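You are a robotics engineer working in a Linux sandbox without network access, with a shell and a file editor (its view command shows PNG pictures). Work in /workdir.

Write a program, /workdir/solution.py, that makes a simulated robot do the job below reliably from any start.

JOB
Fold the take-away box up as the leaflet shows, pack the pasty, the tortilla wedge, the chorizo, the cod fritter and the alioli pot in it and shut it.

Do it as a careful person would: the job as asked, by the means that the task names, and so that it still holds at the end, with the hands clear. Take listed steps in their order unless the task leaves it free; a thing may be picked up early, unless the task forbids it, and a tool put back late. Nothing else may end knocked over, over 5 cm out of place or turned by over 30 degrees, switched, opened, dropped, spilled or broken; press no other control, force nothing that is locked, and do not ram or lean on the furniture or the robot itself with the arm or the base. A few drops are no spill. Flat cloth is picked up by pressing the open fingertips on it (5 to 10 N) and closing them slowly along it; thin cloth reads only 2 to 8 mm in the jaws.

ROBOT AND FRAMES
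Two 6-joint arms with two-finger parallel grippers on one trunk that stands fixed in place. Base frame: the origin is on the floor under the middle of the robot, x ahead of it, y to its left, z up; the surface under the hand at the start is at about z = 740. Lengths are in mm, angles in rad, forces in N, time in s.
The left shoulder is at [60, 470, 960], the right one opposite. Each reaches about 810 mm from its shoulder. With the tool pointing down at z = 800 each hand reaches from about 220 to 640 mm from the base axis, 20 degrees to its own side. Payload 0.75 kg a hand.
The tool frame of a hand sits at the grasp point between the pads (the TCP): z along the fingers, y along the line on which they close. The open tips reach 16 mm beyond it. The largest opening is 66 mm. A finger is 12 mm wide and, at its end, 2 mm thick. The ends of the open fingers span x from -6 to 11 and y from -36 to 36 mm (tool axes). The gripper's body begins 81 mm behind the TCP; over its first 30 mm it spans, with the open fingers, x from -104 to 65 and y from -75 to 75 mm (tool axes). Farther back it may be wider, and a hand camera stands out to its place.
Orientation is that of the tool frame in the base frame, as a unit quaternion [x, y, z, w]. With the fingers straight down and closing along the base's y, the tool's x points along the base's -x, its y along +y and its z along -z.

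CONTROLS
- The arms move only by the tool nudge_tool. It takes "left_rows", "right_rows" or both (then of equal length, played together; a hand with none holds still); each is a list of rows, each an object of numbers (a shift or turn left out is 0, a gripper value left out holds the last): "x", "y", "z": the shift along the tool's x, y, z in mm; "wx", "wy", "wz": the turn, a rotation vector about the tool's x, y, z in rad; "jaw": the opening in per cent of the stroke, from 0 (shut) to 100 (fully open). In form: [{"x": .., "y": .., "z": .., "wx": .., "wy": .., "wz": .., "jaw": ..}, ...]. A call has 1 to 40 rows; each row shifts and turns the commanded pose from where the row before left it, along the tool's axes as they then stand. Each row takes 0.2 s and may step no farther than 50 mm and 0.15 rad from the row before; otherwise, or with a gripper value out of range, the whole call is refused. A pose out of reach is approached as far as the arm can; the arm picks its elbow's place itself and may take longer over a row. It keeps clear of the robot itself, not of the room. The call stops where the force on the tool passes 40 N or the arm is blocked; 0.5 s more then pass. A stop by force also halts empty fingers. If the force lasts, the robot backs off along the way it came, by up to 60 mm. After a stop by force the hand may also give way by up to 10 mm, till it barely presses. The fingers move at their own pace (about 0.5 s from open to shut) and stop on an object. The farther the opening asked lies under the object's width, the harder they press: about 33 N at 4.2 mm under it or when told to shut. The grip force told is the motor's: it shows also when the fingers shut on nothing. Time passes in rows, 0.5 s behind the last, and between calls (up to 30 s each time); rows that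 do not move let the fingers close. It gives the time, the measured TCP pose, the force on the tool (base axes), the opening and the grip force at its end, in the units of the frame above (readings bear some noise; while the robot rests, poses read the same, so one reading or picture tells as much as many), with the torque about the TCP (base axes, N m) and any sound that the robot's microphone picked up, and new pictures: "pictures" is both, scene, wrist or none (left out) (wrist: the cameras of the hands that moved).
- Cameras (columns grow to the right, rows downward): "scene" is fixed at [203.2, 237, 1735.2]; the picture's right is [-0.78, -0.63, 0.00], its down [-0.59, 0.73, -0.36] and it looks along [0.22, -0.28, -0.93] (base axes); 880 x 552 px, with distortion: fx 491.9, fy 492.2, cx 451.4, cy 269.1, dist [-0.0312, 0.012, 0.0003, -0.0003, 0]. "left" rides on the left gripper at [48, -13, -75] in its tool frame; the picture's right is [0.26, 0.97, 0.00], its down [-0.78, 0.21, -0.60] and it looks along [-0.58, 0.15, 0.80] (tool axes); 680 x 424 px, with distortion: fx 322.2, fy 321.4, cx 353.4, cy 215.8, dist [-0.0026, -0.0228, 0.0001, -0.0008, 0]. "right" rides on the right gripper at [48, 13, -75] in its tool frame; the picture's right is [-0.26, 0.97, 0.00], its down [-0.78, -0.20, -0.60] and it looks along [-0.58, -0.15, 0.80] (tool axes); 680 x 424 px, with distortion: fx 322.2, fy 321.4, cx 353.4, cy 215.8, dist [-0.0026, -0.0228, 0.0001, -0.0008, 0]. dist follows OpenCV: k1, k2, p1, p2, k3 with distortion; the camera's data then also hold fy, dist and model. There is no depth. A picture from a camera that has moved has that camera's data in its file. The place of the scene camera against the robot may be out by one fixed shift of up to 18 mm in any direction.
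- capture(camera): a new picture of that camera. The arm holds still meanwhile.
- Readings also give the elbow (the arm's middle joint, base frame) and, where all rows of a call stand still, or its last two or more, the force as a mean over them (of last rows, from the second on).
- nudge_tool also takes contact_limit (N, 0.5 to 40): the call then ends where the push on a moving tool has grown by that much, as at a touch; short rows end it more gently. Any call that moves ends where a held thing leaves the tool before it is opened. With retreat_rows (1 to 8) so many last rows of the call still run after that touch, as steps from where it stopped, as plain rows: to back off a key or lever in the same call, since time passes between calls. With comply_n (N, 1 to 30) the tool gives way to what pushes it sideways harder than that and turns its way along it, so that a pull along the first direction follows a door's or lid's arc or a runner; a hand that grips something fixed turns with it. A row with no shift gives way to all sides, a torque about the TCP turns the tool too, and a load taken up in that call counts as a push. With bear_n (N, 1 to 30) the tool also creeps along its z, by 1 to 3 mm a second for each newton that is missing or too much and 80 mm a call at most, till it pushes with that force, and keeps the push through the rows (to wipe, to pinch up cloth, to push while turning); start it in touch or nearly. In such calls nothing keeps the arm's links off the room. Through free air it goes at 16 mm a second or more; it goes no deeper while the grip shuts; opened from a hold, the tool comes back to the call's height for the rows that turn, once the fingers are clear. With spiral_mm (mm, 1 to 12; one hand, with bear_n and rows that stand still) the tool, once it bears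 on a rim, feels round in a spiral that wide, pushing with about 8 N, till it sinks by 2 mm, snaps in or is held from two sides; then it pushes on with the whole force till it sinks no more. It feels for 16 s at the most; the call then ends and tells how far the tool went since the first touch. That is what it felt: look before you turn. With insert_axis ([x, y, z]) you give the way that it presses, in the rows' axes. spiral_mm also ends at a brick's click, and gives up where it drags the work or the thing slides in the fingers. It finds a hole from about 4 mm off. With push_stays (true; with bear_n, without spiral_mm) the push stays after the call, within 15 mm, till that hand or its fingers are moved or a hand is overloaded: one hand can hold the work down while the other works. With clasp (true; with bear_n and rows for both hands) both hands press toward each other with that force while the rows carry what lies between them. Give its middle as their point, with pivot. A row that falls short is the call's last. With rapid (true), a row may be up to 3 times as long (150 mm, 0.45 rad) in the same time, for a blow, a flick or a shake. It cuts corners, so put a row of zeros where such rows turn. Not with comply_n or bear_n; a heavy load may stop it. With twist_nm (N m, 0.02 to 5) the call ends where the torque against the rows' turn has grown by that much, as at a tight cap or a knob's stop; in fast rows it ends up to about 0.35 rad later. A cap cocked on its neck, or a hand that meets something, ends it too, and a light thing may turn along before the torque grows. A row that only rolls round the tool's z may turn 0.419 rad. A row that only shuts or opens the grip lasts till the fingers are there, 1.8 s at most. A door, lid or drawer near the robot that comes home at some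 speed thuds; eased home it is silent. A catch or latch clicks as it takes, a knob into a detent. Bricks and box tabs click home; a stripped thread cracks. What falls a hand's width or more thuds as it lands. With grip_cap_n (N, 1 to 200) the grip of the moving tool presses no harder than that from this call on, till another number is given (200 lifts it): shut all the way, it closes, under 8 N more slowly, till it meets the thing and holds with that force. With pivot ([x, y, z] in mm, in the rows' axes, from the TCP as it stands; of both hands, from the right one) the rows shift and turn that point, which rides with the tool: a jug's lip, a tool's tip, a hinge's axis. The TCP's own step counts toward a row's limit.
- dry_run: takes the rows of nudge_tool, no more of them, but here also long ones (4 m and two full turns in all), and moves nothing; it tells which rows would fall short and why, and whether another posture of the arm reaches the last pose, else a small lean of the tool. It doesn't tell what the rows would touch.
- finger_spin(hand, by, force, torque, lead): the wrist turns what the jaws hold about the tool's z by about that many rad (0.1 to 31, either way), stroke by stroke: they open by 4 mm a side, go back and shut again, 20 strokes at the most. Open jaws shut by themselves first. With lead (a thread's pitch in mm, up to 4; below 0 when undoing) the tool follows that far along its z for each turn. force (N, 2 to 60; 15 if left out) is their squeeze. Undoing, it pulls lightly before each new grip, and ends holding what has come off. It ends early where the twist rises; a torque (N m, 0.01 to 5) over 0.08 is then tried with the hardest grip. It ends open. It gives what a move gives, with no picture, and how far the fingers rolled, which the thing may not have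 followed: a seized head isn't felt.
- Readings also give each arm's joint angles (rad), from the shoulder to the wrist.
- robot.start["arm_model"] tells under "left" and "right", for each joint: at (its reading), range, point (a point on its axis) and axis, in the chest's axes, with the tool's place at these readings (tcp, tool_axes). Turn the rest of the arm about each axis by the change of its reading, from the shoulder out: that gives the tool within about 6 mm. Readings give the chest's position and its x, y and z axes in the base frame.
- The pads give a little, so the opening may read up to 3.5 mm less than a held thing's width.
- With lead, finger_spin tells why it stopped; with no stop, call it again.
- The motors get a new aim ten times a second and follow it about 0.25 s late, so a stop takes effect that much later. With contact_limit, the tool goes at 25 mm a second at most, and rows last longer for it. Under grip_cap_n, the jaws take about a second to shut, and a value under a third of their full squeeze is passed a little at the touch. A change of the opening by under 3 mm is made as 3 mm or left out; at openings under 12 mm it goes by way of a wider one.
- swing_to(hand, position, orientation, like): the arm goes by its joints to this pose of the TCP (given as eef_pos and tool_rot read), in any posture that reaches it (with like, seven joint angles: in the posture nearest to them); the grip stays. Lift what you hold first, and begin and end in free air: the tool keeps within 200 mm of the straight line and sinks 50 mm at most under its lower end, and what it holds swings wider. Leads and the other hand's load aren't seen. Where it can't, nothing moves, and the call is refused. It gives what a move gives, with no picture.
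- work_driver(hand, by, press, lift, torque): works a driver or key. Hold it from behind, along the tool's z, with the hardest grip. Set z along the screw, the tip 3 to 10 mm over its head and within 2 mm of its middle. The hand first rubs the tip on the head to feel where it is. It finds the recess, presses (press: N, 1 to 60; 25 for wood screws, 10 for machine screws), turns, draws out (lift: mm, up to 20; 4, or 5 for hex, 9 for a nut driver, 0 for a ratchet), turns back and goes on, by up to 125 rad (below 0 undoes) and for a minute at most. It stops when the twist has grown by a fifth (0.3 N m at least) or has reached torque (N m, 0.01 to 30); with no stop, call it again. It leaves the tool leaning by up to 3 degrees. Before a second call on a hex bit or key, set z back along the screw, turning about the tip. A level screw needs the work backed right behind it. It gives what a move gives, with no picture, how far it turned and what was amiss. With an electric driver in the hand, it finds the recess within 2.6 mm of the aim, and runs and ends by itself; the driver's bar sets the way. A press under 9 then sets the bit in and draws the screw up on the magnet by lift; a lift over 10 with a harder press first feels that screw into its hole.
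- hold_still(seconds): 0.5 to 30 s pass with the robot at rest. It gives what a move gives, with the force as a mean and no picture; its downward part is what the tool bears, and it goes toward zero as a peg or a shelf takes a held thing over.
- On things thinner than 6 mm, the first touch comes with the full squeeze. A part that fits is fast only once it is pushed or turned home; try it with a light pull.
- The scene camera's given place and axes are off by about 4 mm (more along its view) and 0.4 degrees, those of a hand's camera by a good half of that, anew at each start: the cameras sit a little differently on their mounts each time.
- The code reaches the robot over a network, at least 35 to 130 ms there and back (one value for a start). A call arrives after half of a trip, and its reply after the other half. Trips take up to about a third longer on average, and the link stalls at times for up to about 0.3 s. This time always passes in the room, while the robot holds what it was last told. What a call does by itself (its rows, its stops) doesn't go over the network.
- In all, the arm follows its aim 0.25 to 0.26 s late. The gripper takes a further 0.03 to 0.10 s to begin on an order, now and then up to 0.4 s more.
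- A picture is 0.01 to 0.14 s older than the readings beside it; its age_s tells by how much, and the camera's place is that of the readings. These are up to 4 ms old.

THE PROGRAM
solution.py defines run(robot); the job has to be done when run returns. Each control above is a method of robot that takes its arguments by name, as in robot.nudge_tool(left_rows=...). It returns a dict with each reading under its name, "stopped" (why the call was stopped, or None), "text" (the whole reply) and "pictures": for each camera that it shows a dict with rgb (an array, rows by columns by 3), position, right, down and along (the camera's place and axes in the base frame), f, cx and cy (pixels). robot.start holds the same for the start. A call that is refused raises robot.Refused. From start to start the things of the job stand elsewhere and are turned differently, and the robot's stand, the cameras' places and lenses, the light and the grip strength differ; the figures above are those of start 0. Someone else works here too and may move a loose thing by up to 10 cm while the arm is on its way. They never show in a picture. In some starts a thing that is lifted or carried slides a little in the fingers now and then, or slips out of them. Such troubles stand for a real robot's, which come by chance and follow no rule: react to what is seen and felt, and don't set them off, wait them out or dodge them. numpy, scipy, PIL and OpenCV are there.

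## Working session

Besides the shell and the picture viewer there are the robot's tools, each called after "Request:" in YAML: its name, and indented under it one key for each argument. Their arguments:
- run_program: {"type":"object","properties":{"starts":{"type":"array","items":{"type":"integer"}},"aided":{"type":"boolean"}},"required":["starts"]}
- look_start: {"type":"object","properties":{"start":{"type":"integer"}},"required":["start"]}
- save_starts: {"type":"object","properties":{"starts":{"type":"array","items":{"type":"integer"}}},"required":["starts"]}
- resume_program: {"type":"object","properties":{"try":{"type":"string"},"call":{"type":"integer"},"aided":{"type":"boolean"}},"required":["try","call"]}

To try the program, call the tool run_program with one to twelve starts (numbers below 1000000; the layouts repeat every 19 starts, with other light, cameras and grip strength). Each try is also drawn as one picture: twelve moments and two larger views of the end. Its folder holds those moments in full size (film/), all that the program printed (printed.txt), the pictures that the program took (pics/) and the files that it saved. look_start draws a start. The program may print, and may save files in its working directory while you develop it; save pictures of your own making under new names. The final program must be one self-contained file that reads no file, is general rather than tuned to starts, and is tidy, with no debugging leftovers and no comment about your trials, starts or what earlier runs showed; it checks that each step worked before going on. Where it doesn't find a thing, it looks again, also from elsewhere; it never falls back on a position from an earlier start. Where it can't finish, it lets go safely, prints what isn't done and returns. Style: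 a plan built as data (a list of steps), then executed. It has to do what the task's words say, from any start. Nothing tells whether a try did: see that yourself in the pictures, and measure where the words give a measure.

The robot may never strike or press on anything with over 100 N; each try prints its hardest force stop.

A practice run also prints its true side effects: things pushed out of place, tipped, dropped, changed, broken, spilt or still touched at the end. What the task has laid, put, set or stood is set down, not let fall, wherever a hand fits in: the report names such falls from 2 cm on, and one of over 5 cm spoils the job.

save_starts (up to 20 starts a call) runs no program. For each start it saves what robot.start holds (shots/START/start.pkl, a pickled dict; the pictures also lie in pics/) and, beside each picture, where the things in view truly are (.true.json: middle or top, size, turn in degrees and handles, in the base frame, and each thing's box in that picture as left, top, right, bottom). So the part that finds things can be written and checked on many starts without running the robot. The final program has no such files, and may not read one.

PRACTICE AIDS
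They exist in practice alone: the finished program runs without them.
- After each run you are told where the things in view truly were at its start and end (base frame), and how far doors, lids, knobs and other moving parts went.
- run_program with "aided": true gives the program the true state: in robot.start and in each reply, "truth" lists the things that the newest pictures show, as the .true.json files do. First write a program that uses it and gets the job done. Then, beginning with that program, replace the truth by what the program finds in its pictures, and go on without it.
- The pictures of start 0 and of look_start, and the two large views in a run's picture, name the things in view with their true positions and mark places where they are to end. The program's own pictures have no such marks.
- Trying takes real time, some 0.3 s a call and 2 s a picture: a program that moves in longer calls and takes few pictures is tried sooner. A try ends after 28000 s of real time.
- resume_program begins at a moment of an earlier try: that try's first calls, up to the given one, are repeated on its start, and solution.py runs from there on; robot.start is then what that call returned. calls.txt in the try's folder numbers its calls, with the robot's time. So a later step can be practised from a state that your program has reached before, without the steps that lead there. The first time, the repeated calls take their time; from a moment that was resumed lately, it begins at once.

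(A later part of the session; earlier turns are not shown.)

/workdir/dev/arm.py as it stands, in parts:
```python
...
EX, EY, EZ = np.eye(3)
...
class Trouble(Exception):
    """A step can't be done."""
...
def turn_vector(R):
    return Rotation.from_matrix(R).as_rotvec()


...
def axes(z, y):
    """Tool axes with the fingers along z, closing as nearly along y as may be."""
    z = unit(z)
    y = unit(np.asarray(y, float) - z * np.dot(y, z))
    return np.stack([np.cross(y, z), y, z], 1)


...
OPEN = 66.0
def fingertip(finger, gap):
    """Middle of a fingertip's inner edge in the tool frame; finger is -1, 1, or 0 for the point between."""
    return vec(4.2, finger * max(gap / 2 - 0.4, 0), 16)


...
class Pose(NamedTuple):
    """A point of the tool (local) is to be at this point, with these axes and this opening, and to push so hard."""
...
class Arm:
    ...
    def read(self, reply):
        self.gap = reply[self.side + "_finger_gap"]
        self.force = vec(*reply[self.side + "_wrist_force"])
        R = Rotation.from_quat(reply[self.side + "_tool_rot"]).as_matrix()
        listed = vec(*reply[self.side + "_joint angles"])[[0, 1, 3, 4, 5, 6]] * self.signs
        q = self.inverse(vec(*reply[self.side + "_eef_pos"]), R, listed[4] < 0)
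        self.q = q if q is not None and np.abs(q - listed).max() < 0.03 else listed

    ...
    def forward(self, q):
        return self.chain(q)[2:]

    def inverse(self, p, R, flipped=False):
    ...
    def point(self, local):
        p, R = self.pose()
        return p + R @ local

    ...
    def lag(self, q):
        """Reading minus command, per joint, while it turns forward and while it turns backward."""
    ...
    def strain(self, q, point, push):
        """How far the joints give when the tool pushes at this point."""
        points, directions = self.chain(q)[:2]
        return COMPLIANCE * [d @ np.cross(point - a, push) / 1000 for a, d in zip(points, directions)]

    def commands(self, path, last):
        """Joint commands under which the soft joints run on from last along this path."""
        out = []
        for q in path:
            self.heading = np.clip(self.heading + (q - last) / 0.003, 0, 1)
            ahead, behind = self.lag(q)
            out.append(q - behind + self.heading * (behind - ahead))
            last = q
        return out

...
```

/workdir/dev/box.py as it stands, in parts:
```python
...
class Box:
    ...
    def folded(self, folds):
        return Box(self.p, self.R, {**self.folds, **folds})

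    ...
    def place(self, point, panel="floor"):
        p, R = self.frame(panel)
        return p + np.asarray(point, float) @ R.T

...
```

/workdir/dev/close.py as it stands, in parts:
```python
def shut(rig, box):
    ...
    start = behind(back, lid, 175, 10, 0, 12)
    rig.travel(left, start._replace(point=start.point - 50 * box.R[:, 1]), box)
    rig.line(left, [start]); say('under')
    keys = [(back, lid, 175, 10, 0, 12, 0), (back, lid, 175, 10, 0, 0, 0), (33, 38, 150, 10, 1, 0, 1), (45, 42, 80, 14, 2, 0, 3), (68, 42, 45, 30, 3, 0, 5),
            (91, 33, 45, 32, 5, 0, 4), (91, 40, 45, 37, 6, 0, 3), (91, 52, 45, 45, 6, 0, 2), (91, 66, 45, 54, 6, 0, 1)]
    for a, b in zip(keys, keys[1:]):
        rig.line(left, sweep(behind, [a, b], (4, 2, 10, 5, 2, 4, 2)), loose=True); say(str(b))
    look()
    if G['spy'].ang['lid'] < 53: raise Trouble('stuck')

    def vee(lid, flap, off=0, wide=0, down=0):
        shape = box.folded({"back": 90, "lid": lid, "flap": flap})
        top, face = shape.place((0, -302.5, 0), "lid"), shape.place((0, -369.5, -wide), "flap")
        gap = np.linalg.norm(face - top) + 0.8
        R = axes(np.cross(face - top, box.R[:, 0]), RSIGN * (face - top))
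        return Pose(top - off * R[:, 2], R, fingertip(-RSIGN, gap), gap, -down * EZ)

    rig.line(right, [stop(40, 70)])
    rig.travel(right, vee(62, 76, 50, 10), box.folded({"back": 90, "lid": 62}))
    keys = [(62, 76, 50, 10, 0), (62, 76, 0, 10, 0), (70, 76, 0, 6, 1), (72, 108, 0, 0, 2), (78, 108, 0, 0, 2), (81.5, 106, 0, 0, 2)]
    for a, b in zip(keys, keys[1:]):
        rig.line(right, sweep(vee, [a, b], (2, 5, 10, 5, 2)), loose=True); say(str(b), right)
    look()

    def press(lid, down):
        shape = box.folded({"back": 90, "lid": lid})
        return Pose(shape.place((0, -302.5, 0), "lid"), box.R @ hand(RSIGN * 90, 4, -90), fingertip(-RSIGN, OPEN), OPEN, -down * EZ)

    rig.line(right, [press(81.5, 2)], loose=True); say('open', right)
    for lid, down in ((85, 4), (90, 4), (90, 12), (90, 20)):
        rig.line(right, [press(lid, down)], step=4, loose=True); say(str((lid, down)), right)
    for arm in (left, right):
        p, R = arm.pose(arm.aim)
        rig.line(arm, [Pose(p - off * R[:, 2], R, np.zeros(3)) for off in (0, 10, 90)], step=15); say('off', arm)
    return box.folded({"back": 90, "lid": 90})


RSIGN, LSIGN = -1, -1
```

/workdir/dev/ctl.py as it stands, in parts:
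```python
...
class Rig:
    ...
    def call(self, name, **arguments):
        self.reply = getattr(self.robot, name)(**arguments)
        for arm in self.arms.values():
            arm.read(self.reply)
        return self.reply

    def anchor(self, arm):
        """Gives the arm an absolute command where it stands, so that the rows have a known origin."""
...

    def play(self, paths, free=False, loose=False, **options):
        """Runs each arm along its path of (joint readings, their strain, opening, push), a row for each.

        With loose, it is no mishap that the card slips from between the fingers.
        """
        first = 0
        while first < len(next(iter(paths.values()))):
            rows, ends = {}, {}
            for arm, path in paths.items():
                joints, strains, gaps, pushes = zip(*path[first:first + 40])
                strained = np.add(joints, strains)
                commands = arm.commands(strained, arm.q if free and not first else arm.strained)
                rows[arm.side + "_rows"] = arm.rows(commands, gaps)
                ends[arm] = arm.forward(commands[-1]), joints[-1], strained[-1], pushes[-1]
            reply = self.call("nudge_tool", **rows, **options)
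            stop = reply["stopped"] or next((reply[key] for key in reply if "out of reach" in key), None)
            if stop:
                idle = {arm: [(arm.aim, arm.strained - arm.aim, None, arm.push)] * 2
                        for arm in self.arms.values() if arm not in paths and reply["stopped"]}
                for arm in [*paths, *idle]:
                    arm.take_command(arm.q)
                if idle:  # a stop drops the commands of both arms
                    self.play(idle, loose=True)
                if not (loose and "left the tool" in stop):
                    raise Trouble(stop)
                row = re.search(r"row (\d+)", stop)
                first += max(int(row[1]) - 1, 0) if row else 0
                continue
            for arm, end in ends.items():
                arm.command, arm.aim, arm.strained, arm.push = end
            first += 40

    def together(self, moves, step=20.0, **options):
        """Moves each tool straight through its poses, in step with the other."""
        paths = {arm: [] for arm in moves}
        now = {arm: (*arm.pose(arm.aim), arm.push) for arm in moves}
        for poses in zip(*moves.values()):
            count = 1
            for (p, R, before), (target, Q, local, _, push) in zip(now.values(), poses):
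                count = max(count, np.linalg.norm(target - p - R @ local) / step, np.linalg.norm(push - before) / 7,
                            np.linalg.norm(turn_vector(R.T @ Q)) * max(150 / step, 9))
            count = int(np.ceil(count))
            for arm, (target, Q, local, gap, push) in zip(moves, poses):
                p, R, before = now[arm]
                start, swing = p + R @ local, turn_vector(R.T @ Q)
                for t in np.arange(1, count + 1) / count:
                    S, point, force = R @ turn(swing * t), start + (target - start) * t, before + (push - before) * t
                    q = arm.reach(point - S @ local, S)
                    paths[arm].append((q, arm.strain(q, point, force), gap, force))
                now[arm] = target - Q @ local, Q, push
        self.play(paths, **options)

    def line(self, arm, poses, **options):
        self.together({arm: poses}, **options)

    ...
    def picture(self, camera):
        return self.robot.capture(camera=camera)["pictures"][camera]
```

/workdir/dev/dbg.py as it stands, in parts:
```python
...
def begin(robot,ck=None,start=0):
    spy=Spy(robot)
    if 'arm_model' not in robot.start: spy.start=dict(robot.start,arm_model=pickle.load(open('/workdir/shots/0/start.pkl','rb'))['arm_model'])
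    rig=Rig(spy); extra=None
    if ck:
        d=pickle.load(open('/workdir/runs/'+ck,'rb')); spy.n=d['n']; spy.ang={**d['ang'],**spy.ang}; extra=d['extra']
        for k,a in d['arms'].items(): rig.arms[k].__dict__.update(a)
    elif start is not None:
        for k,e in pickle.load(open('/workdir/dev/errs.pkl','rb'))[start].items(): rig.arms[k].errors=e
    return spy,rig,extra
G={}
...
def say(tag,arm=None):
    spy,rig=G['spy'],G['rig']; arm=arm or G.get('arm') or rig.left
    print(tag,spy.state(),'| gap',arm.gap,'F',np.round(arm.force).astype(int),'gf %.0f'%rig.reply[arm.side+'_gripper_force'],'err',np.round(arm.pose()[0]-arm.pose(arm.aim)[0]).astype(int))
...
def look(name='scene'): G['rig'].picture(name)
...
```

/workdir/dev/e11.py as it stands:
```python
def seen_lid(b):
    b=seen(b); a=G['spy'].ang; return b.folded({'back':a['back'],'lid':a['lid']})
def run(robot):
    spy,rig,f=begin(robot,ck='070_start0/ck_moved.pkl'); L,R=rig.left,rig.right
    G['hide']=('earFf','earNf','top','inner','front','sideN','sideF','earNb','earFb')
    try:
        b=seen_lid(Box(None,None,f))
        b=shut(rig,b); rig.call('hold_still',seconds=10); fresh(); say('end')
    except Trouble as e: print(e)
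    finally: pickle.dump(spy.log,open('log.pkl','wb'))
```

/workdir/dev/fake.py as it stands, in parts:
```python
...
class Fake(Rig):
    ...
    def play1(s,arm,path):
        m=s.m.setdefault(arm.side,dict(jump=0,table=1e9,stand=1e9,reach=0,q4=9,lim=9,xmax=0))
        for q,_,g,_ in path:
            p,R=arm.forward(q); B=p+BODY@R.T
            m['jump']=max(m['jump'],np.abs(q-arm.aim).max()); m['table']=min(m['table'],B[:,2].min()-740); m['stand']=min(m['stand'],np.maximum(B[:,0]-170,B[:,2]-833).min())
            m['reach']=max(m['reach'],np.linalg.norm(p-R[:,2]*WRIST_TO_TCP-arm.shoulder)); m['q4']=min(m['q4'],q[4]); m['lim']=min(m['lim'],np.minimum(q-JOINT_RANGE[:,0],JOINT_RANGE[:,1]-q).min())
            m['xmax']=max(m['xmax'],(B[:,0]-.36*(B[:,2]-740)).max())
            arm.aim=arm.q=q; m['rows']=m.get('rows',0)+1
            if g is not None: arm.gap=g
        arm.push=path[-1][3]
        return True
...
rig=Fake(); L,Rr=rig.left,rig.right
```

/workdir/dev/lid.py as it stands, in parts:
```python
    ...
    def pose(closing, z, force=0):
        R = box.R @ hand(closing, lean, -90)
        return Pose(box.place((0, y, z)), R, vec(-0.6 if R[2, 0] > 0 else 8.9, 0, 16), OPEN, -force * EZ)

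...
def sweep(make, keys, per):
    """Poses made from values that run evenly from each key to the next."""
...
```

```bash
cd /workdir/dev; python3 - <<'E'
s=open('ctl.py').read()
old=s[s.index("            if stop:\n"):s.index("                if not (loose and")]
new='''            if stop:
                idle = {arm: [(arm.aim, arm.strained - arm.aim, None, arm.push)] * 2
                        for arm in self.arms.values() if arm not in paths}
                for arm in self.arms.values():  # a stop drops the commands of both arms
                    self.anchor(arm)
                if idle:
                    self.play(idle, loose=True)
'''
s=s.replace(old,new)
open('ctl.py','w').write(s)
E
sed -i 's/^        b=seen_lid(Box(None,None,f))$/        rig.anchor(L); rig.anchor(R); b=seen_lid(Box(None,None,f))/' e11.py
../build.sh arm.py ctl.py box.py fold.py lid.py close.py dbg.py e11.py
```

```text
(no output)
```

Request:
resume_program:
  try: "070_start0"
  call: 209
  aided: true

```text
start 0: the program crashed; ended at 564 s after 4 calls; force stops 0; side effects: none; picture: runs/073_start0/film.png
truly, at the start (base frame, mm): take-away box middle [458.0, 229.0, 741.0], turned 180.0 degrees; pasty middle [328.0, -305.0, 754.0], turned -86.0 degrees; take-away box inside top [458.0, 227.0, 743.0], turned 180.0 degrees; tortilla wedge middle [390.0, -305.0, 757.0], turned -90.0 degrees; chorizo middle [452.0, -305.0, 756.0], turned -96.0 degrees; cod fritter middle [510.0, -305.0, 758.0], turned -82.0 degrees; alioli pot middle [572.0, -305.0, 759.0], turned -90.0 degrees; black order tray middle [450.0, -305.0, 746.0], turned -90.0 degrees; take-away box right back ear middle [338.0, 104.0, 741.0], turned to 0.0 degrees (shut 90.0, open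 0.0); take-away box right lid wing middle [347.0, -20.0, 741.0], turned to 0.0 degrees (shut 90.0, open 0.0); take-away box lid flap middle [458.0, -133.0, 741.0], turned to 0.0 degrees (shut 90.0, open 0.0); take-away box back wall middle [458.0, 103.0, 741.0], turned to -0.0 degrees (shut 90.0, open 0.0); take-away box lid middle [458.0, -17.0, 741.0], turned to 0.0 degrees (shut 90.0, open 0.0); take-away box right side middle [338.0, 229.0, 741.0], turned to 0.0 degrees (shut 90.0, open 0.0); take-away box left lid wing middle [569.0, -21.0, 741.0], turned to 0.0 degrees (shut 90.0, open 0.0); take-away box left back ear middle [578.0, 104.0, 741.0], turned to 0.0 degrees (shut 90.0, open 0.0)
truly, at the end (base frame, mm): take-away box middle [375.0, 25.0, 741.0], turned -2.0 degrees; pasty middle [328.0, -305.0, 754.0], turned -86.0 degrees; take-away box inside top [375.0, 26.0, 743.0], turned -2.0 degrees; tortilla wedge middle [390.0, -305.0, 757.0], turned -90.0 degrees; chorizo middle [452.0, -305.0, 756.0], turned -96.0 degrees; cod fritter middle [510.0, -305.0, 758.0], turned -82.0 degrees; alioli pot middle [572.0, -305.0, 759.0], turned -90.0 degrees; take-away box lid flap middle [388.0, 313.0, 895.0], turned to 76.1 degrees (shut 90.0, open 0.0); take-away box left back ear middle [310.0, 128.0, 766.0], turned to 84.3 degrees (shut 90.0, open 0.0); take-away box left side middle [279.0, 29.0, 766.0], turned to 88.9 degrees (shut 90.0, open 0.0); take-away box right back ear middle [450.0, 121.0, 766.0], turned to 86.6 degrees (shut 90.0, open 0.0); take-away box back wall middle [381.0, 149.0, 749.0], turned to 17.5 degrees (shut 90.0, open 0.0); take-away box right side middle [472.0, 20.0, 766.0], turned to 88.8 degrees (shut 90.0, open 0.0); take-away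 box lid middle [385.0, 247.0, 817.0], turned to 21.4 degrees (shut 90.0, open 0.0); take-away box wall top middle [371.0, -74.0, 790.0], turned to 82.3 degrees (shut 90.0, open 0.0); take-away box right lid wing middle [477.0, 234.0, 833.0], turned to 89.2 degrees (shut 90.0, open 0.0)
truly, parts that move: take-away box right back ear turns from 90 (shut) to 0 (open) degrees: 0 at the start, 0 to 86.6 on the way, 86.6 at the end; take-away box right lid wing turns from 90 (shut) to 0 (open) degrees: 0 at the start, 0 to 89.2 on the way, 89.2 at the end; take-away box lid flap turns from 90 (shut) to 0 (open) degrees: 0 at the start, 0 to 76.1 on the way, 76.1 at the end; take-away box back wall turns from 90 (shut) to 0 (open) degrees: -0 at the start, -0 to 17.5 on the way, 17.5 at the end; take-away box lid turns from 90 (shut) to 0 (open) degrees: 0 at the start, 0 to 21.4 on the way, 21.4 at the end; take-away box right side turns from 90 (shut) to 0 (open) degrees: 0 at the start, 0 to 88.8 on the way, 88.8 at the end; take-away box left lid wing turns from 90 (shut) to 0 (open) degrees: 0 at the start, 0 to 0 on the way, 0 at the end; take-away box left back ear turns from 90 (shut) to 0 (open) degrees: 0 at the start, 0 to 84.3 on the way, 84.3 at the end
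Traceback (most recent call last):
  File "solution.py", line 978, in run
    b=shut(rig,b); rig.call('hold_still',seconds=10); fresh(); say('end')
  File "solution.py", line 864, in shut
    rig.travel(right, stop(30, 70), box)
    ~~~~~~~~~~^^^^^^^^^^^^^^^^^^^^^^^^^^
  File "solution.py", line 381, in travel
    self.play({arm: [(q, np.zeros(6), pose.gap, np.zeros(3)) for q in best]}, free=True)
    ~~~~~~~~~^^^^^^^^^^^^^^^^^^^^^^^^^^^^^^^^^^^^^^^^^^^^^^^^^^^^^^^^^^^^^^^^^^^^^^^^^^^
  File "solution.py", line 278, in play
    reply = self.call("nudge_tool", **rows, **options)
  File "solution.py", line 250, in call
    self.reply = getattr(self.robot, name)(**arguments)
                 ~~~~~~~~~~~~~~~~~~~~~~~~~^^^^^^^^^^^^^
  File "solution.py", line 929, in f
    r=getattr(s.r,name)(**k); s.n+=1; s.see(r); s.log.append((name,k,{a:b for a,b in r.items() if a!='pictures'})); return r
Refused: row 1 steps farther than a row can; nothing moved
```

```bash
cd /workdir/dev; python3 - <<'E'
s=open('arm.py').read()
i=s.index("    def commands(self"); 
s=s[:i]+'''    def plan(self, q, point=None, push=np.zeros(3)):
        """The joint command under which the soft joints run on to these readings and push so hard."""
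        strained = q if point is None else q + self.strain(q, point, push)
        self.heading = np.clip(self.heading + (strained - self.strained) / 0.003, 0, 1)
        self.aim, self.strained, self.pushed_at, self.push = q, strained, point, push
        ahead, behind = self.lag(strained)
        return strained - behind + self.heading * (behind - ahead)

    def take_command(self, q):
        """Notes a joint command that was reached by other means than a known path."""
        ahead, behind = self.lag(q)
        self.command, self.aim, self.strained, self.pushed_at, self.push = q, self.q, self.q, None, np.zeros(3)
        self.heading = np.clip((behind - (self.q - q)) / (behind - ahead), 0, 1)

    def step(self, command):
        """The shift and turn from the present command to this one, in the tool's axes."""
        (p, R), (P, Q) = self.forward(self.command), self.forward(command)
        return R.T @ (P - p), turn_vector(R.T @ Q)

    def row(self, command, gap):
        row = dict(zip(("x", "y", "z", "wx", "wy", "wz"), map(float, np.concatenate(self.step(command)))))
        if gap is not None:
            row["jaw"] = float(np.clip(gap / OPEN * 100, 0, 100))
        self.command = command
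        return row
'''
open('arm.py','w').write(s)
s=open('ctl.py').read()
i=s.index("    def play(self"); j=s.index("    def together")
s=s[:i]+'''    def play(self, paths, loose=False, **options):
        """Runs each arm along its path of (joint readings, point that pushes, push, opening).

        With loose, it is no mishap that the card slips from between the fingers.
        """
        first, last = 0, len(next(iter(paths.values())))
        while first < last:
            rows, marks = {arm: [] for arm in paths}, []
            while first < last and len(marks) < 37:
                commands = {arm: arm.plan(*path[first][:3]) for arm, path in paths.items()}
                sizes = [np.linalg.norm(arm.step(command), axis=1) / (47, 0.14) for arm, command in commands.items()]
                count = int(np.max(sizes)) + 1
                for arm, command in commands.items():
                    rows[arm] += [arm.row(q, paths[arm][first][3]) for q in np.linspace(arm.command, command, count + 1)[1:]]
                marks += [first] * count
                first += 1
            reply = self.call("nudge_tool", **{arm.side + "_rows": rows[arm] for arm in paths}, **options)
            stop = reply["stopped"] or next((reply[key] for key in reply if "out of reach" in key), None)
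            if not stop:
                continue
            idle = {arm: [(arm.aim, arm.pushed_at, arm.push, None)] * 2 for arm in self.arms.values() if arm not in paths}
            for arm in self.arms.values():  # a stop drops the commands of both arms
                self.anchor(arm)
            if idle:
                self.play(idle, loose=True)
            if not (loose and "left the tool" in stop):
                raise Trouble(stop)
            row = re.search(r"row (\\d+)", stop)
            first = marks[min(int(row[1]), len(marks)) - 1 if row else 0]

'''+s[j:]
s=s.replace("paths[arm].append((q, arm.strain(q, point, force), gap, force))","paths[arm].append((q, point, force, gap))")
s=s.replace("self.play({arm: [(q, np.zeros(6), pose.gap, np.zeros(3)) for q in best]}, free=True)","self.play({arm: [(q, None, np.zeros(3), pose.gap) for q in best]})")
open('ctl.py','w').write(s)
s=open('fake.py').read()
s=s.replace("for q,_,g,_ in path:","for q,_,_,g in path:").replace("arm.push=path[-1][3]","arm.push=path[-1][2]")
open('fake.py','w').write(s)
s=open('dbg.py').read()
s=s.replace("for k,a in d['arms'].items(): rig.arms[k].__dict__.update(a)","""for k,a in d['arms'].items():
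            arm=rig.arms[k]; arm.__dict__.update(a)
            if isinstance(arm.command,tuple): arm.command=arm.inverse(*arm.command); arm.pushed_at=arm.point(fingertip(0,0))""")
open('dbg.py','w').write(s)
E
../build.sh arm.py ctl.py box.py fold.py lid.py close.py dbg.py e11.py
```

```text
(no output)
```

Request:
resume_program:
  try: "070_start0"
  call: 209
  aided: true

```text
start 0: the program ran to its end; ended at 640 s after 35 calls; force stops 0; side effects: tapas box lid is still touched; picture: runs/074_start0/film.png
truly, at the start (base frame, mm): take-away box middle [458.0, 229.0, 741.0], turned 180.0 degrees; pasty middle [328.0, -305.0, 754.0], turned -86.0 degrees; take-away box inside top [458.0, 227.0, 743.0], turned 180.0 degrees; tortilla wedge middle [390.0, -305.0, 757.0], turned -90.0 degrees; chorizo middle [452.0, -305.0, 756.0], turned -96.0 degrees; cod fritter middle [510.0, -305.0, 758.0], turned -82.0 degrees; alioli pot middle [572.0, -305.0, 759.0], turned -90.0 degrees; black order tray middle [450.0, -305.0, 746.0], turned -90.0 degrees; take-away box right back ear middle [338.0, 104.0, 741.0], turned to 0.0 degrees (shut 90.0, open 0.0); take-away box right lid wing middle [347.0, -20.0, 741.0], turned to 0.0 degrees (shut 90.0, open 0.0); take-away box lid flap middle [458.0, -133.0, 741.0], turned to 0.0 degrees (shut 90.0, open 0.0); take-away box back wall middle [458.0, 103.0, 741.0], turned to -0.0 degrees (shut 90.0, open 0.0); take-away box lid middle [458.0, -17.0, 741.0], turned to 0.0 degrees (shut 90.0, open 0.0); take-away box right side middle [338.0, 229.0, 741.0], turned to 0.0 degrees (shut 90.0, open 0.0); take-away box left lid wing middle [569.0, -21.0, 741.0], turned to 0.0 degrees (shut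 90.0, open 0.0); take-away box left back ear middle [578.0, 104.0, 741.0], turned to 0.0 degrees (shut 90.0, open 0.0)
truly, at the end (base frame, mm): take-away box middle [379.0, 30.0, 741.0], turned -2.0 degrees; pasty middle [328.0, -305.0, 754.0], turned -86.0 degrees; tortilla wedge middle [390.0, -305.0, 757.0], turned -90.0 degrees; chorizo middle [452.0, -305.0, 756.0], turned -96.0 degrees; cod fritter middle [510.0, -305.0, 758.0], turned -82.0 degrees; alioli pot middle [572.0, -305.0, 759.0], turned -90.0 degrees; take-away box lid flap middle [377.0, -51.0, 882.0], turned to 34.7 degrees (shut 90.0, open 0.0); take-away box wall top middle [376.0, -69.0, 789.0], turned to 90.9 degrees (shut 90.0, open 0.0); take-away box back wall middle [383.0, 134.0, 766.0], turned to 83.6 degrees (shut 90.0, open 0.0); take-away box lid middle [380.0, 52.0, 837.0], turned to 66.9 degrees (shut 90.0, open 0.0); take-away box inner wall middle [376.0, -65.0, 766.0], turned to 88.2 degrees (shut 90.0, open 0.0); take-away box right lid wing middle [472.0, 37.0, 822.0], turned to 89.2 degrees (shut 90.0, open 0.0); take-away box left lid wing middle [290.0, 43.0, 822.0], turned to 96.5 degrees (shut 90.0, open 0.0); take-away box left side middle [283.0, 33.0, 766.0], turned to 89.3 degrees (shut 90.0, open 0.0); black order tray middle [450.0, -305.0, 746.0], turned -90.0 degrees; box leaflet middle [738.0, 71.0, 873.0], turned -93.0 degrees
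truly, parts that move: take-away box right back ear turns from 90 (shut) to 0 (open) degrees: 0 at the start, 0 to 90 on the way, 89.1 at the end; take-away box right lid wing turns from 90 (shut) to 0 (open) degrees: 0 at the start, 0 to 89.2 on the way, 89.2 at the end; take-away box lid flap turns from 90 (shut) to 0 (open) degrees: 0 at the start, 0 to 86.1 on the way, 34.7 at the end; take-away box back wall turns from 90 (shut) to 0 (open) degrees: -0 at the start, -0 to 90.5 on the way, 83.6 at the end; take-away box lid turns from 90 (shut) to 0 (open) degrees: 0 at the start, 0 to 90.3 on the way, 66.9 at the end; take-away box right side turns from 90 (shut) to 0 (open) degrees: 0 at the start, 0 to 89.3 on the way, 89.3 at the end; take-away box left lid wing turns from 90 (shut) to 0 (open) degrees: 0 at the start, 0 to 96.6 on the way, 96.5 at the end; take-away box left back ear turns from 90 (shut) to 0 (open) degrees: 0 at the start, 0 to 90 on the way, 89.1 at the end
ingF=97 | gap 29.7 F [ 1  2 -7] gf 0 err [-1 -1  0]
(45, 42, 80, 14, 2, 0, 3) #220 box [375, 25, 741] y-2 t0 wingN=89 back=41 lid=47 wingF=96 | gap 66.1 F [-5  3  5] gf 0 err [-2  1 -2]
(68, 42, 45, 30, 3, 0, 5) #221 box [376, 24, 741] y-2 t0 wingN=89 back=62 lid=49 wingF=96 | gap 66.1 F [ 0  4 -6] gf 0 err [ 0  5 -5]
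(91, 33, 45, 32, 5, 0, 4) #222 box [376, 24, 741] y-2 t0 wingN=89 back=82 lid=49 wingF=96 | gap 66.1 F [-5  5  5] gf 0 err [-1  4 -5]
(91, 40, 45, 37, 6, 0, 3) #223 box [375, 24, 741] y-2 t0 wingN=89 back=87 lid=48 wingF=96 | gap 66.1 F [-1  2 -4] gf 0 err [-1  2 -4]
(91, 52, 45, 45, 6, 0, 2) #224 box [375, 24, 741] y-2 t0 wingN=89 flap=76 back=90 lid=54 wingF=96 | gap 66.1 F [-1  2 -3] gf 0 err [-1  1 -3]
(91, 66, 45, 54, 6, 0, 1) #225 box [375, 24, 741] y-2 t0 wingN=89 flap=76 back=90 lid=68 wingF=96 | gap 66.1 F [-2  3 -2] gf 0 err [ 0  2 -2]
(62, 76, 0, 10, 0) #230 box [376, 17, 741] y-2 t0 wingN=89 flap=76 back=90 lid=62 wingF=96 | gap 63.3 F [1 2 4] gf 0 err [ 0 -1 -1]
(70, 76, 0, 6, 1) #231 box [376, 17, 741] y-2 t0 wingN=89 flap=76 back=90 lid=69 wingF=96 | gap 60.5 F [ 7 10 -1] gf 0 err [ 0 -1  0]
(72, 108, 0, 0, 2) #232 box [377, 33, 742] y-2 t0 wingN=89 flap=84 back=90 lid=74 wingF=96 | gap 44.0 F [ 7  7 -3] gf 0 err [ 1 -3 -3]
(78, 108, 0, 0, 2) #233 box [379, 35, 741] y-2 t0 wingN=89 flap=84 back=90 lid=78 wingF=96 | gap 44.5 F [ 0 -1  8] gf 1 err [ 2 -1  4]
(81.5, 106, 0, 0, 2) #234 box [380, 36, 741] y-2 t0 wingN=89 flap=86 back=88 lid=80 wingF=96 | gap 45.6 F [ 2  0 15] gf 4 err [ 5  4 12]
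open #236 box [379, 32, 741] y-2 t0 wingN=89 flap=66 back=90 lid=82 wingF=96 | gap 65.8 F [-6 -7  2] gf 0 err [0 2 0]
(85, 4) #237 box [379, 31, 741] y-2 t0 wingN=89 flap=46 back=90 lid=86 wingF=96 | gap 65.8 F [1 2 7] gf 0 err [ 0  1 -1]
(90, 4) #238 box [379, 31, 741] y-2 t0 wingN=89 flap=13 back=88 lid=90 wingF=96 | gap 65.8 F [-1 -1 16] gf 0 err [0 3 6]
(90, 12) #239 box [379, 31, 741] y-2 t0 wingN=89 flap=13 back=88 lid=90 wingF=96 | gap 65.8 F [-5 -6 21] gf 0 err [0 3 6]
(90, 20) #240 box [379, 31, 741] y-2 t0 wingN=89 flap=13 back=88 lid=90 wingF=96 | gap 65.8 F [-3 -2 28] gf 0 err [0 3 6]
off #241 box [379, 31, 741] y-2 t0 wingN=89 flap=13 back=89 lid=90 wingF=96 | gap 66.1 F [ 8 -5 -4] gf 0 err [2 1 0]
off #242 box [379, 30, 742] y-2 t0 wingN=89 flap=35 back=84 lid=68 wingF=96 | gap 65.8 F [ 1  2 -5] gf 0 err [2 1 3]
end #244 box [379, 30, 741] y-2 t0 wingN=89 flap=35 back=84 lid=67 wingF=96 | gap 66.1 F [ 4 -3 -4] gf 0 err [1 2 0]
```

```bash
cd /workdir/dev; python3 - <<'E'
s=open('close.py').read()
s=s.replace("""    look()
    if G['spy']""","""
    def astride(forward):
        shape = box.folded({"back": 90, "lid": 66})
        top, wall = shape.place((0, -194.5, 0), "lid"), shape.place((0, -130, 0), "back")
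        R = axes(np.cross(wall - top, box.R[:, 0]), LSIGN * (top - wall))
        gap = np.linalg.norm(top - wall) + 0.8
        return Pose(wall, R, fingertip(-LSIGN, gap), gap, forward * box.R[:, 1] - 6 * EZ)

    rig.line(left, [astride(0)] * 2, loose=True); say('astride')
    if G['spy']""")
s=s.replace("""def vee(lid, flap, off=0, wide=0, down=0):""","""def vee(lid, flap, off=0, wide=0, down=0, back=0):""")
s=s.replace("""fingertip(-RSIGN, gap), gap, -down * EZ)""","""fingertip(-RSIGN, gap), gap, -down * EZ - back * box.R[:, 1])""")
i=s.index("    keys = [(62, 76, 50"); j=s.index("    def press(")
s=s[:i]+"""    keys = [(62, 76, 50, 10, 0, 0), (66, 76, 0, 10, 0, 0), (70, 76, 0, 4, 1, 0), (72, 110, 0, 0, 2, 5), (78, 110, 0, 0, 2, 5), (81.5, 106, 0, 0, 2, 5)]
    for a, b in zip(keys, keys[1:]):
        poses = sweep(vee, [a, b], (2, 5, 10, 5, 2, 2))
        rig.together({right: poses, left: [astride(f) for f in np.linspace(a[5], b[5], len(poses) + 1)[1:]]}, loose=True); say(str(b), right)
    rig.picture('right')

"""+s[j:]
s=s.replace("""    rig.line(right, [press(81.5, 2)], loose=True)""","""    rig.together({right: [press(82, 3)], left: [astride(0)]}, loose=True)""")
s=s.replace("for lid, down in ((85, 4), (90, 4), (90, 12), (90, 20)):","for lid, down in ((85, 4), (90, 4), (90, 14)):")
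open('close.py','w').write(s)
E
../build.sh arm.py ctl.py box.py fold.py lid.py close.py dbg.py e11.py
```

```text
(no output)
```

Request:
resume_program:
  try: "070_start0"
  call: 209
  aided: true

```text
start 0: the program ran to its end; ended at 598 s after 16 calls; force stops 0; side effects: tapas box front is still touched; tapas box lid is still touched; picture: runs/075_start0/film.png
truly, at the start (base frame, mm): take-away box middle [458.0, 229.0, 741.0], turned 180.0 degrees; pasty middle [328.0, -305.0, 754.0], turned -86.0 degrees; take-away box inside top [458.0, 227.0, 743.0], turned 180.0 degrees; tortilla wedge middle [390.0, -305.0, 757.0], turned -90.0 degrees; chorizo middle [452.0, -305.0, 756.0], turned -96.0 degrees; cod fritter middle [510.0, -305.0, 758.0], turned -82.0 degrees; alioli pot middle [572.0, -305.0, 759.0], turned -90.0 degrees; black order tray middle [450.0, -305.0, 746.0], turned -90.0 degrees; take-away box right back ear middle [338.0, 104.0, 741.0], turned to 0.0 degrees (shut 90.0, open 0.0); take-away box right lid wing middle [347.0, -20.0, 741.0], turned to 0.0 degrees (shut 90.0, open 0.0); take-away box lid flap middle [458.0, -133.0, 741.0], turned to 0.0 degrees (shut 90.0, open 0.0); take-away box back wall middle [458.0, 103.0, 741.0], turned to -0.0 degrees (shut 90.0, open 0.0); take-away box lid middle [458.0, -17.0, 741.0], turned to 0.0 degrees (shut 90.0, open 0.0); take-away box right side middle [338.0, 229.0, 741.0], turned to 0.0 degrees (shut 90.0, open 0.0); take-away box left lid wing middle [569.0, -21.0, 741.0], turned to 0.0 degrees (shut 90.0, open 0.0); take-away box left back ear middle [578.0, 104.0, 741.0], turned to 0.0 degrees (shut 90.0, open 0.0)
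truly, at the end (base frame, mm): take-away box middle [376.0, 24.0, 741.0], turned -2.0 degrees; pasty middle [328.0, -305.0, 754.0], turned -86.0 degrees; take-away box inside top [376.0, 26.0, 743.0], turned -2.0 degrees; chorizo middle [452.0, -305.0, 756.0], turned -96.0 degrees; cod fritter middle [510.0, -305.0, 758.0], turned -82.0 degrees; alioli pot middle [572.0, -305.0, 759.0], turned -90.0 degrees; take-away box front wall middle [372.0, -78.0, 766.0], turned to 89.5 degrees (shut 90.0, open 0.0); take-away box wall top middle [372.0, -74.0, 790.0], turned to 82.3 degrees (shut 90.0, open 0.0); take-away box inner wall middle [372.0, -71.0, 767.0], turned to 96.8 degrees (shut 90.0, open 0.0); take-away box back wall middle [380.0, 125.0, 766.0], turned to 90.5 degrees (shut 90.0, open 0.0); take-away box lid flap middle [372.0, -66.0, 843.0], turned to 75.9 degrees (shut 90.0, open 0.0); take-away box right back ear middle [449.0, 119.0, 766.0], turned to 90.0 degrees (shut 90.0, open 0.0); take-away box lid middle [376.0, 35.0, 824.0], turned to 68.3 degrees (shut 90.0, open 0.0); take-away box right lid wing middle [468.0, 22.0, 808.0], turned to 89.2 degrees (shut 90.0, open 0.0); take-away box left lid wing middle [286.0, 29.0, 808.0], turned to 96.5 degrees (shut 90.0, open 0.0); take-away box right side middle [473.0, 20.0, 766.0], turned to 88.8 degrees (shut 90.0, open 0.0)
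truly, parts that move: take-away box right back ear turns from 90 (shut) to 0 (open) degrees: 0 at the start, 0 to 90 on the way, 90 at the end; take-away box right lid wing turns from 90 (shut) to 0 (open) degrees: 0 at the start, 0 to 89.2 on the way, 89.2 at the end; take-away box lid flap turns from 90 (shut) to 0 (open) degrees: 0 at the start, 0 to 76.1 on the way, 75.9 at the end; take-away box back wall turns from 90 (shut) to 0 (open) degrees: -0 at the start, -0 to 90.5 on the way, 90.5 at the end; take-away box lid turns from 90 (shut) to 0 (open) degrees: 0 at the start, 0 to 68.3 on the way, 68.3 at the end; take-away box right side turns from 90 (shut) to 0 (open) degrees: 0 at the start, 0 to 88.8 on the way, 88.8 at the end; take-away box left lid wing turns from 90 (shut) to 0 (open) degrees: 0 at the start, 0 to 96.6 on the way, 96.5 at the end; take-away box left back ear turns from 90 (shut) to 0 (open) degrees: 0 at the start, 0 to 90 on the way, 90 at the end
stop #214 box [375, 25, 741] y-2 t0 wingN=89 flap=76 lid=21 wingF=97 | gap 0.0 F [-5 -5  3] gf 24 err [-1  0  1]
under #217 box [375, 25, 741] y-2 t0 wingN=89 flap=76 back=18 lid=21 wingF=97 | gap 29.7 F [ 6  1 -8] gf 0 err [ 0  1 -1]
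(17.5, 21.4, 175, 10, 0, 0, 0) #218 box [375, 25, 741] y-2 t0 wingN=89 flap=76 back=18 lid=21 wingF=97 | gap 29.7 F [ 6  2 -7] gf 0 err [2 1 0]
(33, 38, 150, 10, 1, 0, 1) #219 box [375, 24, 741] y-2 t0 wingN=89 flap=76 back=34 lid=38 wingF=97 | gap 29.7 F [ 1  2 -6] gf 0 err [-1  0  0]
(45, 42, 80, 14, 2, 0, 3) #220 box [376, 24, 741] y-2 t0 wingN=89 back=41 lid=47 wingF=96 | gap 65.8 F [-6  4  5] gf 0 err [-2  1 -3]
(68, 42, 45, 30, 3, 0, 5) #221 box [376, 24, 742] y-2 t0 wingN=89 back=63 lid=49 wingF=96 | gap 65.8 F [-2  3 -5] gf 0 err [ 0  4 -5]
(91, 33, 45, 32, 5, 0, 4) #222 box [376, 24, 741] y-2 t0 wingN=89 back=82 lid=48 wingF=96 | gap 65.8 F [-6  5  5] gf 0 err [ 0  4 -5]
(91, 40, 45, 37, 6, 0, 3) #223 box [376, 24, 741] y-2 t0 wingN=89 back=87 lid=49 wingF=96 | gap 65.8 F [-1  2 -4] gf 0 err [-1  2 -4]
(91, 52, 45, 45, 6, 0, 2) #224 box [376, 24, 741] y-2 t0 wingN=89 flap=76 back=90 lid=54 wingF=96 | gap 65.8 F [-2  2 -4] gf 0 err [-1  1 -3]
(91, 66, 45, 54, 6, 0, 1) #225 box [376, 24, 741] y-2 t0 wingN=89 flap=76 back=90 lid=68 wingF=96 | gap 65.8 F [-1  2 -3] gf 0 err [-1  2 -2]
the left hand can't reach [392. 112. 794.]
```

```bash
cd /workdir; ls; ls dev; wc -l dev/arm.py dev/ctl.py dev/box.py dev/fold.py dev/lid.py dev/close.py dev/dbg.py; cat dev/close.py
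```

```text
build.sh
dev
mont.py
pics
rect.py
runs
shots
solution.py
start0
view
arm.py
box.py
cal1.pkl
cal1.py
cal2.py
cal3.py
close.py
ctl.py
dbg.py
e1.py
e10.py
e11.py
e2.py
e3.py
e4.py
e5.py
e6.py
e7.py
e8.py
e9.py
e_cal.py
e_servo.py
e_shape.py
errs.pkl
f1.py
f2.py
f3.py
f4.py
fake.py
fold.py
fold_old.py
kin.py
lg.py
lid.py
s1.py
s2.py
s3.py
s4.py
s5.py
s6.py
servo.py
servo2.py
shp.py
srch.py
t1.py
tips.py
  230 dev/arm.py
  150 dev/ctl.py
   91 dev/box.py
  243 dev/fold.py
  137 dev/lid.py
   65 dev/close.py
   61 dev/dbg.py
  977 total


def shut(rig, box):
    left, right = rig.left, rig.right

    def stop(off, z):
        return Pose(box.place((0, 104 + off, z)), box.R @ hand(RSIGN * 90, 45, -90), gap=0)

    rig.travel(right, stop(30, 70), box)
    rig.line(right, [stop(12, 27), stop(2, 27)], step=15); say('stop', right)

    def behind(back, lid, r, dip, push=0, off=0, drag=0):
        shape = box.folded({"back": back, "lid": lid})
        R = box.R @ axes(rx(-rad(dip)) @ EY, LSIGN * rx(-rad(dip)) @ EZ)
        gap = np.interp(r, (100, 150), (OPEN, 30))
        return Pose(shape.place((0, -149.5 - r, -off), "lid"), R, fingertip(LSIGN, gap), gap, shape.frame("lid")[1] @ vec(0, drag, push))

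    back, lid = box.folds["back"], box.folds["lid"]
    start = behind(back, lid, 175, 10, 0, 12)
    rig.travel(left, start._replace(point=start.point - 50 * box.R[:, 1]), box)
    rig.line(left, [start]); say('under')
    keys = [(back, lid, 175, 10, 0, 12, 0), (back, lid, 175, 10, 0, 0, 0), (33, 38, 150, 10, 1, 0, 1), (45, 42, 80, 14, 2, 0, 3), (68, 42, 45, 30, 3, 0, 5),
            (91, 33, 45, 32, 5, 0, 4), (91, 40, 45, 37, 6, 0, 3), (91, 52, 45, 45, 6, 0, 2), (91, 66, 45, 54, 6, 0, 1)]
    for a, b in zip(keys, keys[1:]):
        rig.line(left, sweep(behind, [a, b], (4, 2, 10, 5, 2, 4, 2)), loose=True); say(str(b))

    def astride(forward):
        shape = box.folded({"back": 90, "lid": 66})
        top, wall = shape.place((0, -194.5, 0), "lid"), shape.place((0, -130, 0), "back")
        R = axes(np.cross(wall - top, box.R[:, 0]), LSIGN * (top - wall))
        gap = np.linalg.norm(top - wall) + 0.8
        return Pose(wall, R, fingertip(-LSIGN, gap), gap, forward * box.R[:, 1] - 6 * EZ)

    rig.line(left, [astride(0)] * 2, loose=True); say('astride')
    if G['spy'].ang['lid'] < 53: raise Trouble('stuck')

    def vee(lid, flap, off=0, wide=0, down=0, back=0):
        shape = box.folded({"back": 90, "lid": lid, "flap": flap})
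        top, face = shape.place((0, -302.5, 0), "lid"), shape.place((0, -369.5, -wide), "flap")
        gap = np.linalg.norm(face - top) + 0.8
        R = axes(np.cross(face - top, box.R[:, 0]), RSIGN * (face - top))
        return Pose(top - off * R[:, 2], R, fingertip(-RSIGN, gap), gap, -down * EZ - back * box.R[:, 1])

    rig.line(right, [stop(40, 70)])
    rig.travel(right, vee(62, 76, 50, 10), box.folded({"back": 90, "lid": 62}))
    keys = [(62, 76, 50, 10, 0, 0), (66, 76, 0, 10, 0, 0), (70, 76, 0, 4, 1, 0), (72, 110, 0, 0, 2, 5), (78, 110, 0, 0, 2, 5), (81.5, 106, 0, 0, 2, 5)]
    for a, b in zip(keys, keys[1:]):
        poses = sweep(vee, [a, b], (2, 5, 10, 5, 2, 2))
        rig.together({right: poses, left: [astride(f) for f in np.linspace(a[5], b[5], len(poses) + 1)[1:]]}, loose=True); say(str(b), right)
    rig.picture('right')

    def press(lid, down):
        shape = box.folded({"back": 90, "lid": lid})
        return Pose(shape.place((0, -302.5, 0), "lid"), box.R @ hand(RSIGN * 90, 4, -90), fingertip(-RSIGN, OPEN), OPEN, -down * EZ)

    rig.together({right: [press(82, 3)], left: [astride(0)]}, loose=True); say('open', right)
    for lid, down in ((85, 4), (90, 4), (90, 14)):
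        rig.line(right, [press(lid, down)], step=4, loose=True); say(str((lid, down)), right)
    for arm in (left, right):
        p, R = arm.pose(arm.aim)
        rig.line(arm, [Pose(p - off * R[:, 2], R, np.zeros(3)) for off in (0, 10, 90)], step=15); say('off', arm)
    return box.folded({"back": 90, "lid": 90})


RSIGN, LSIGN = -1, -1
```

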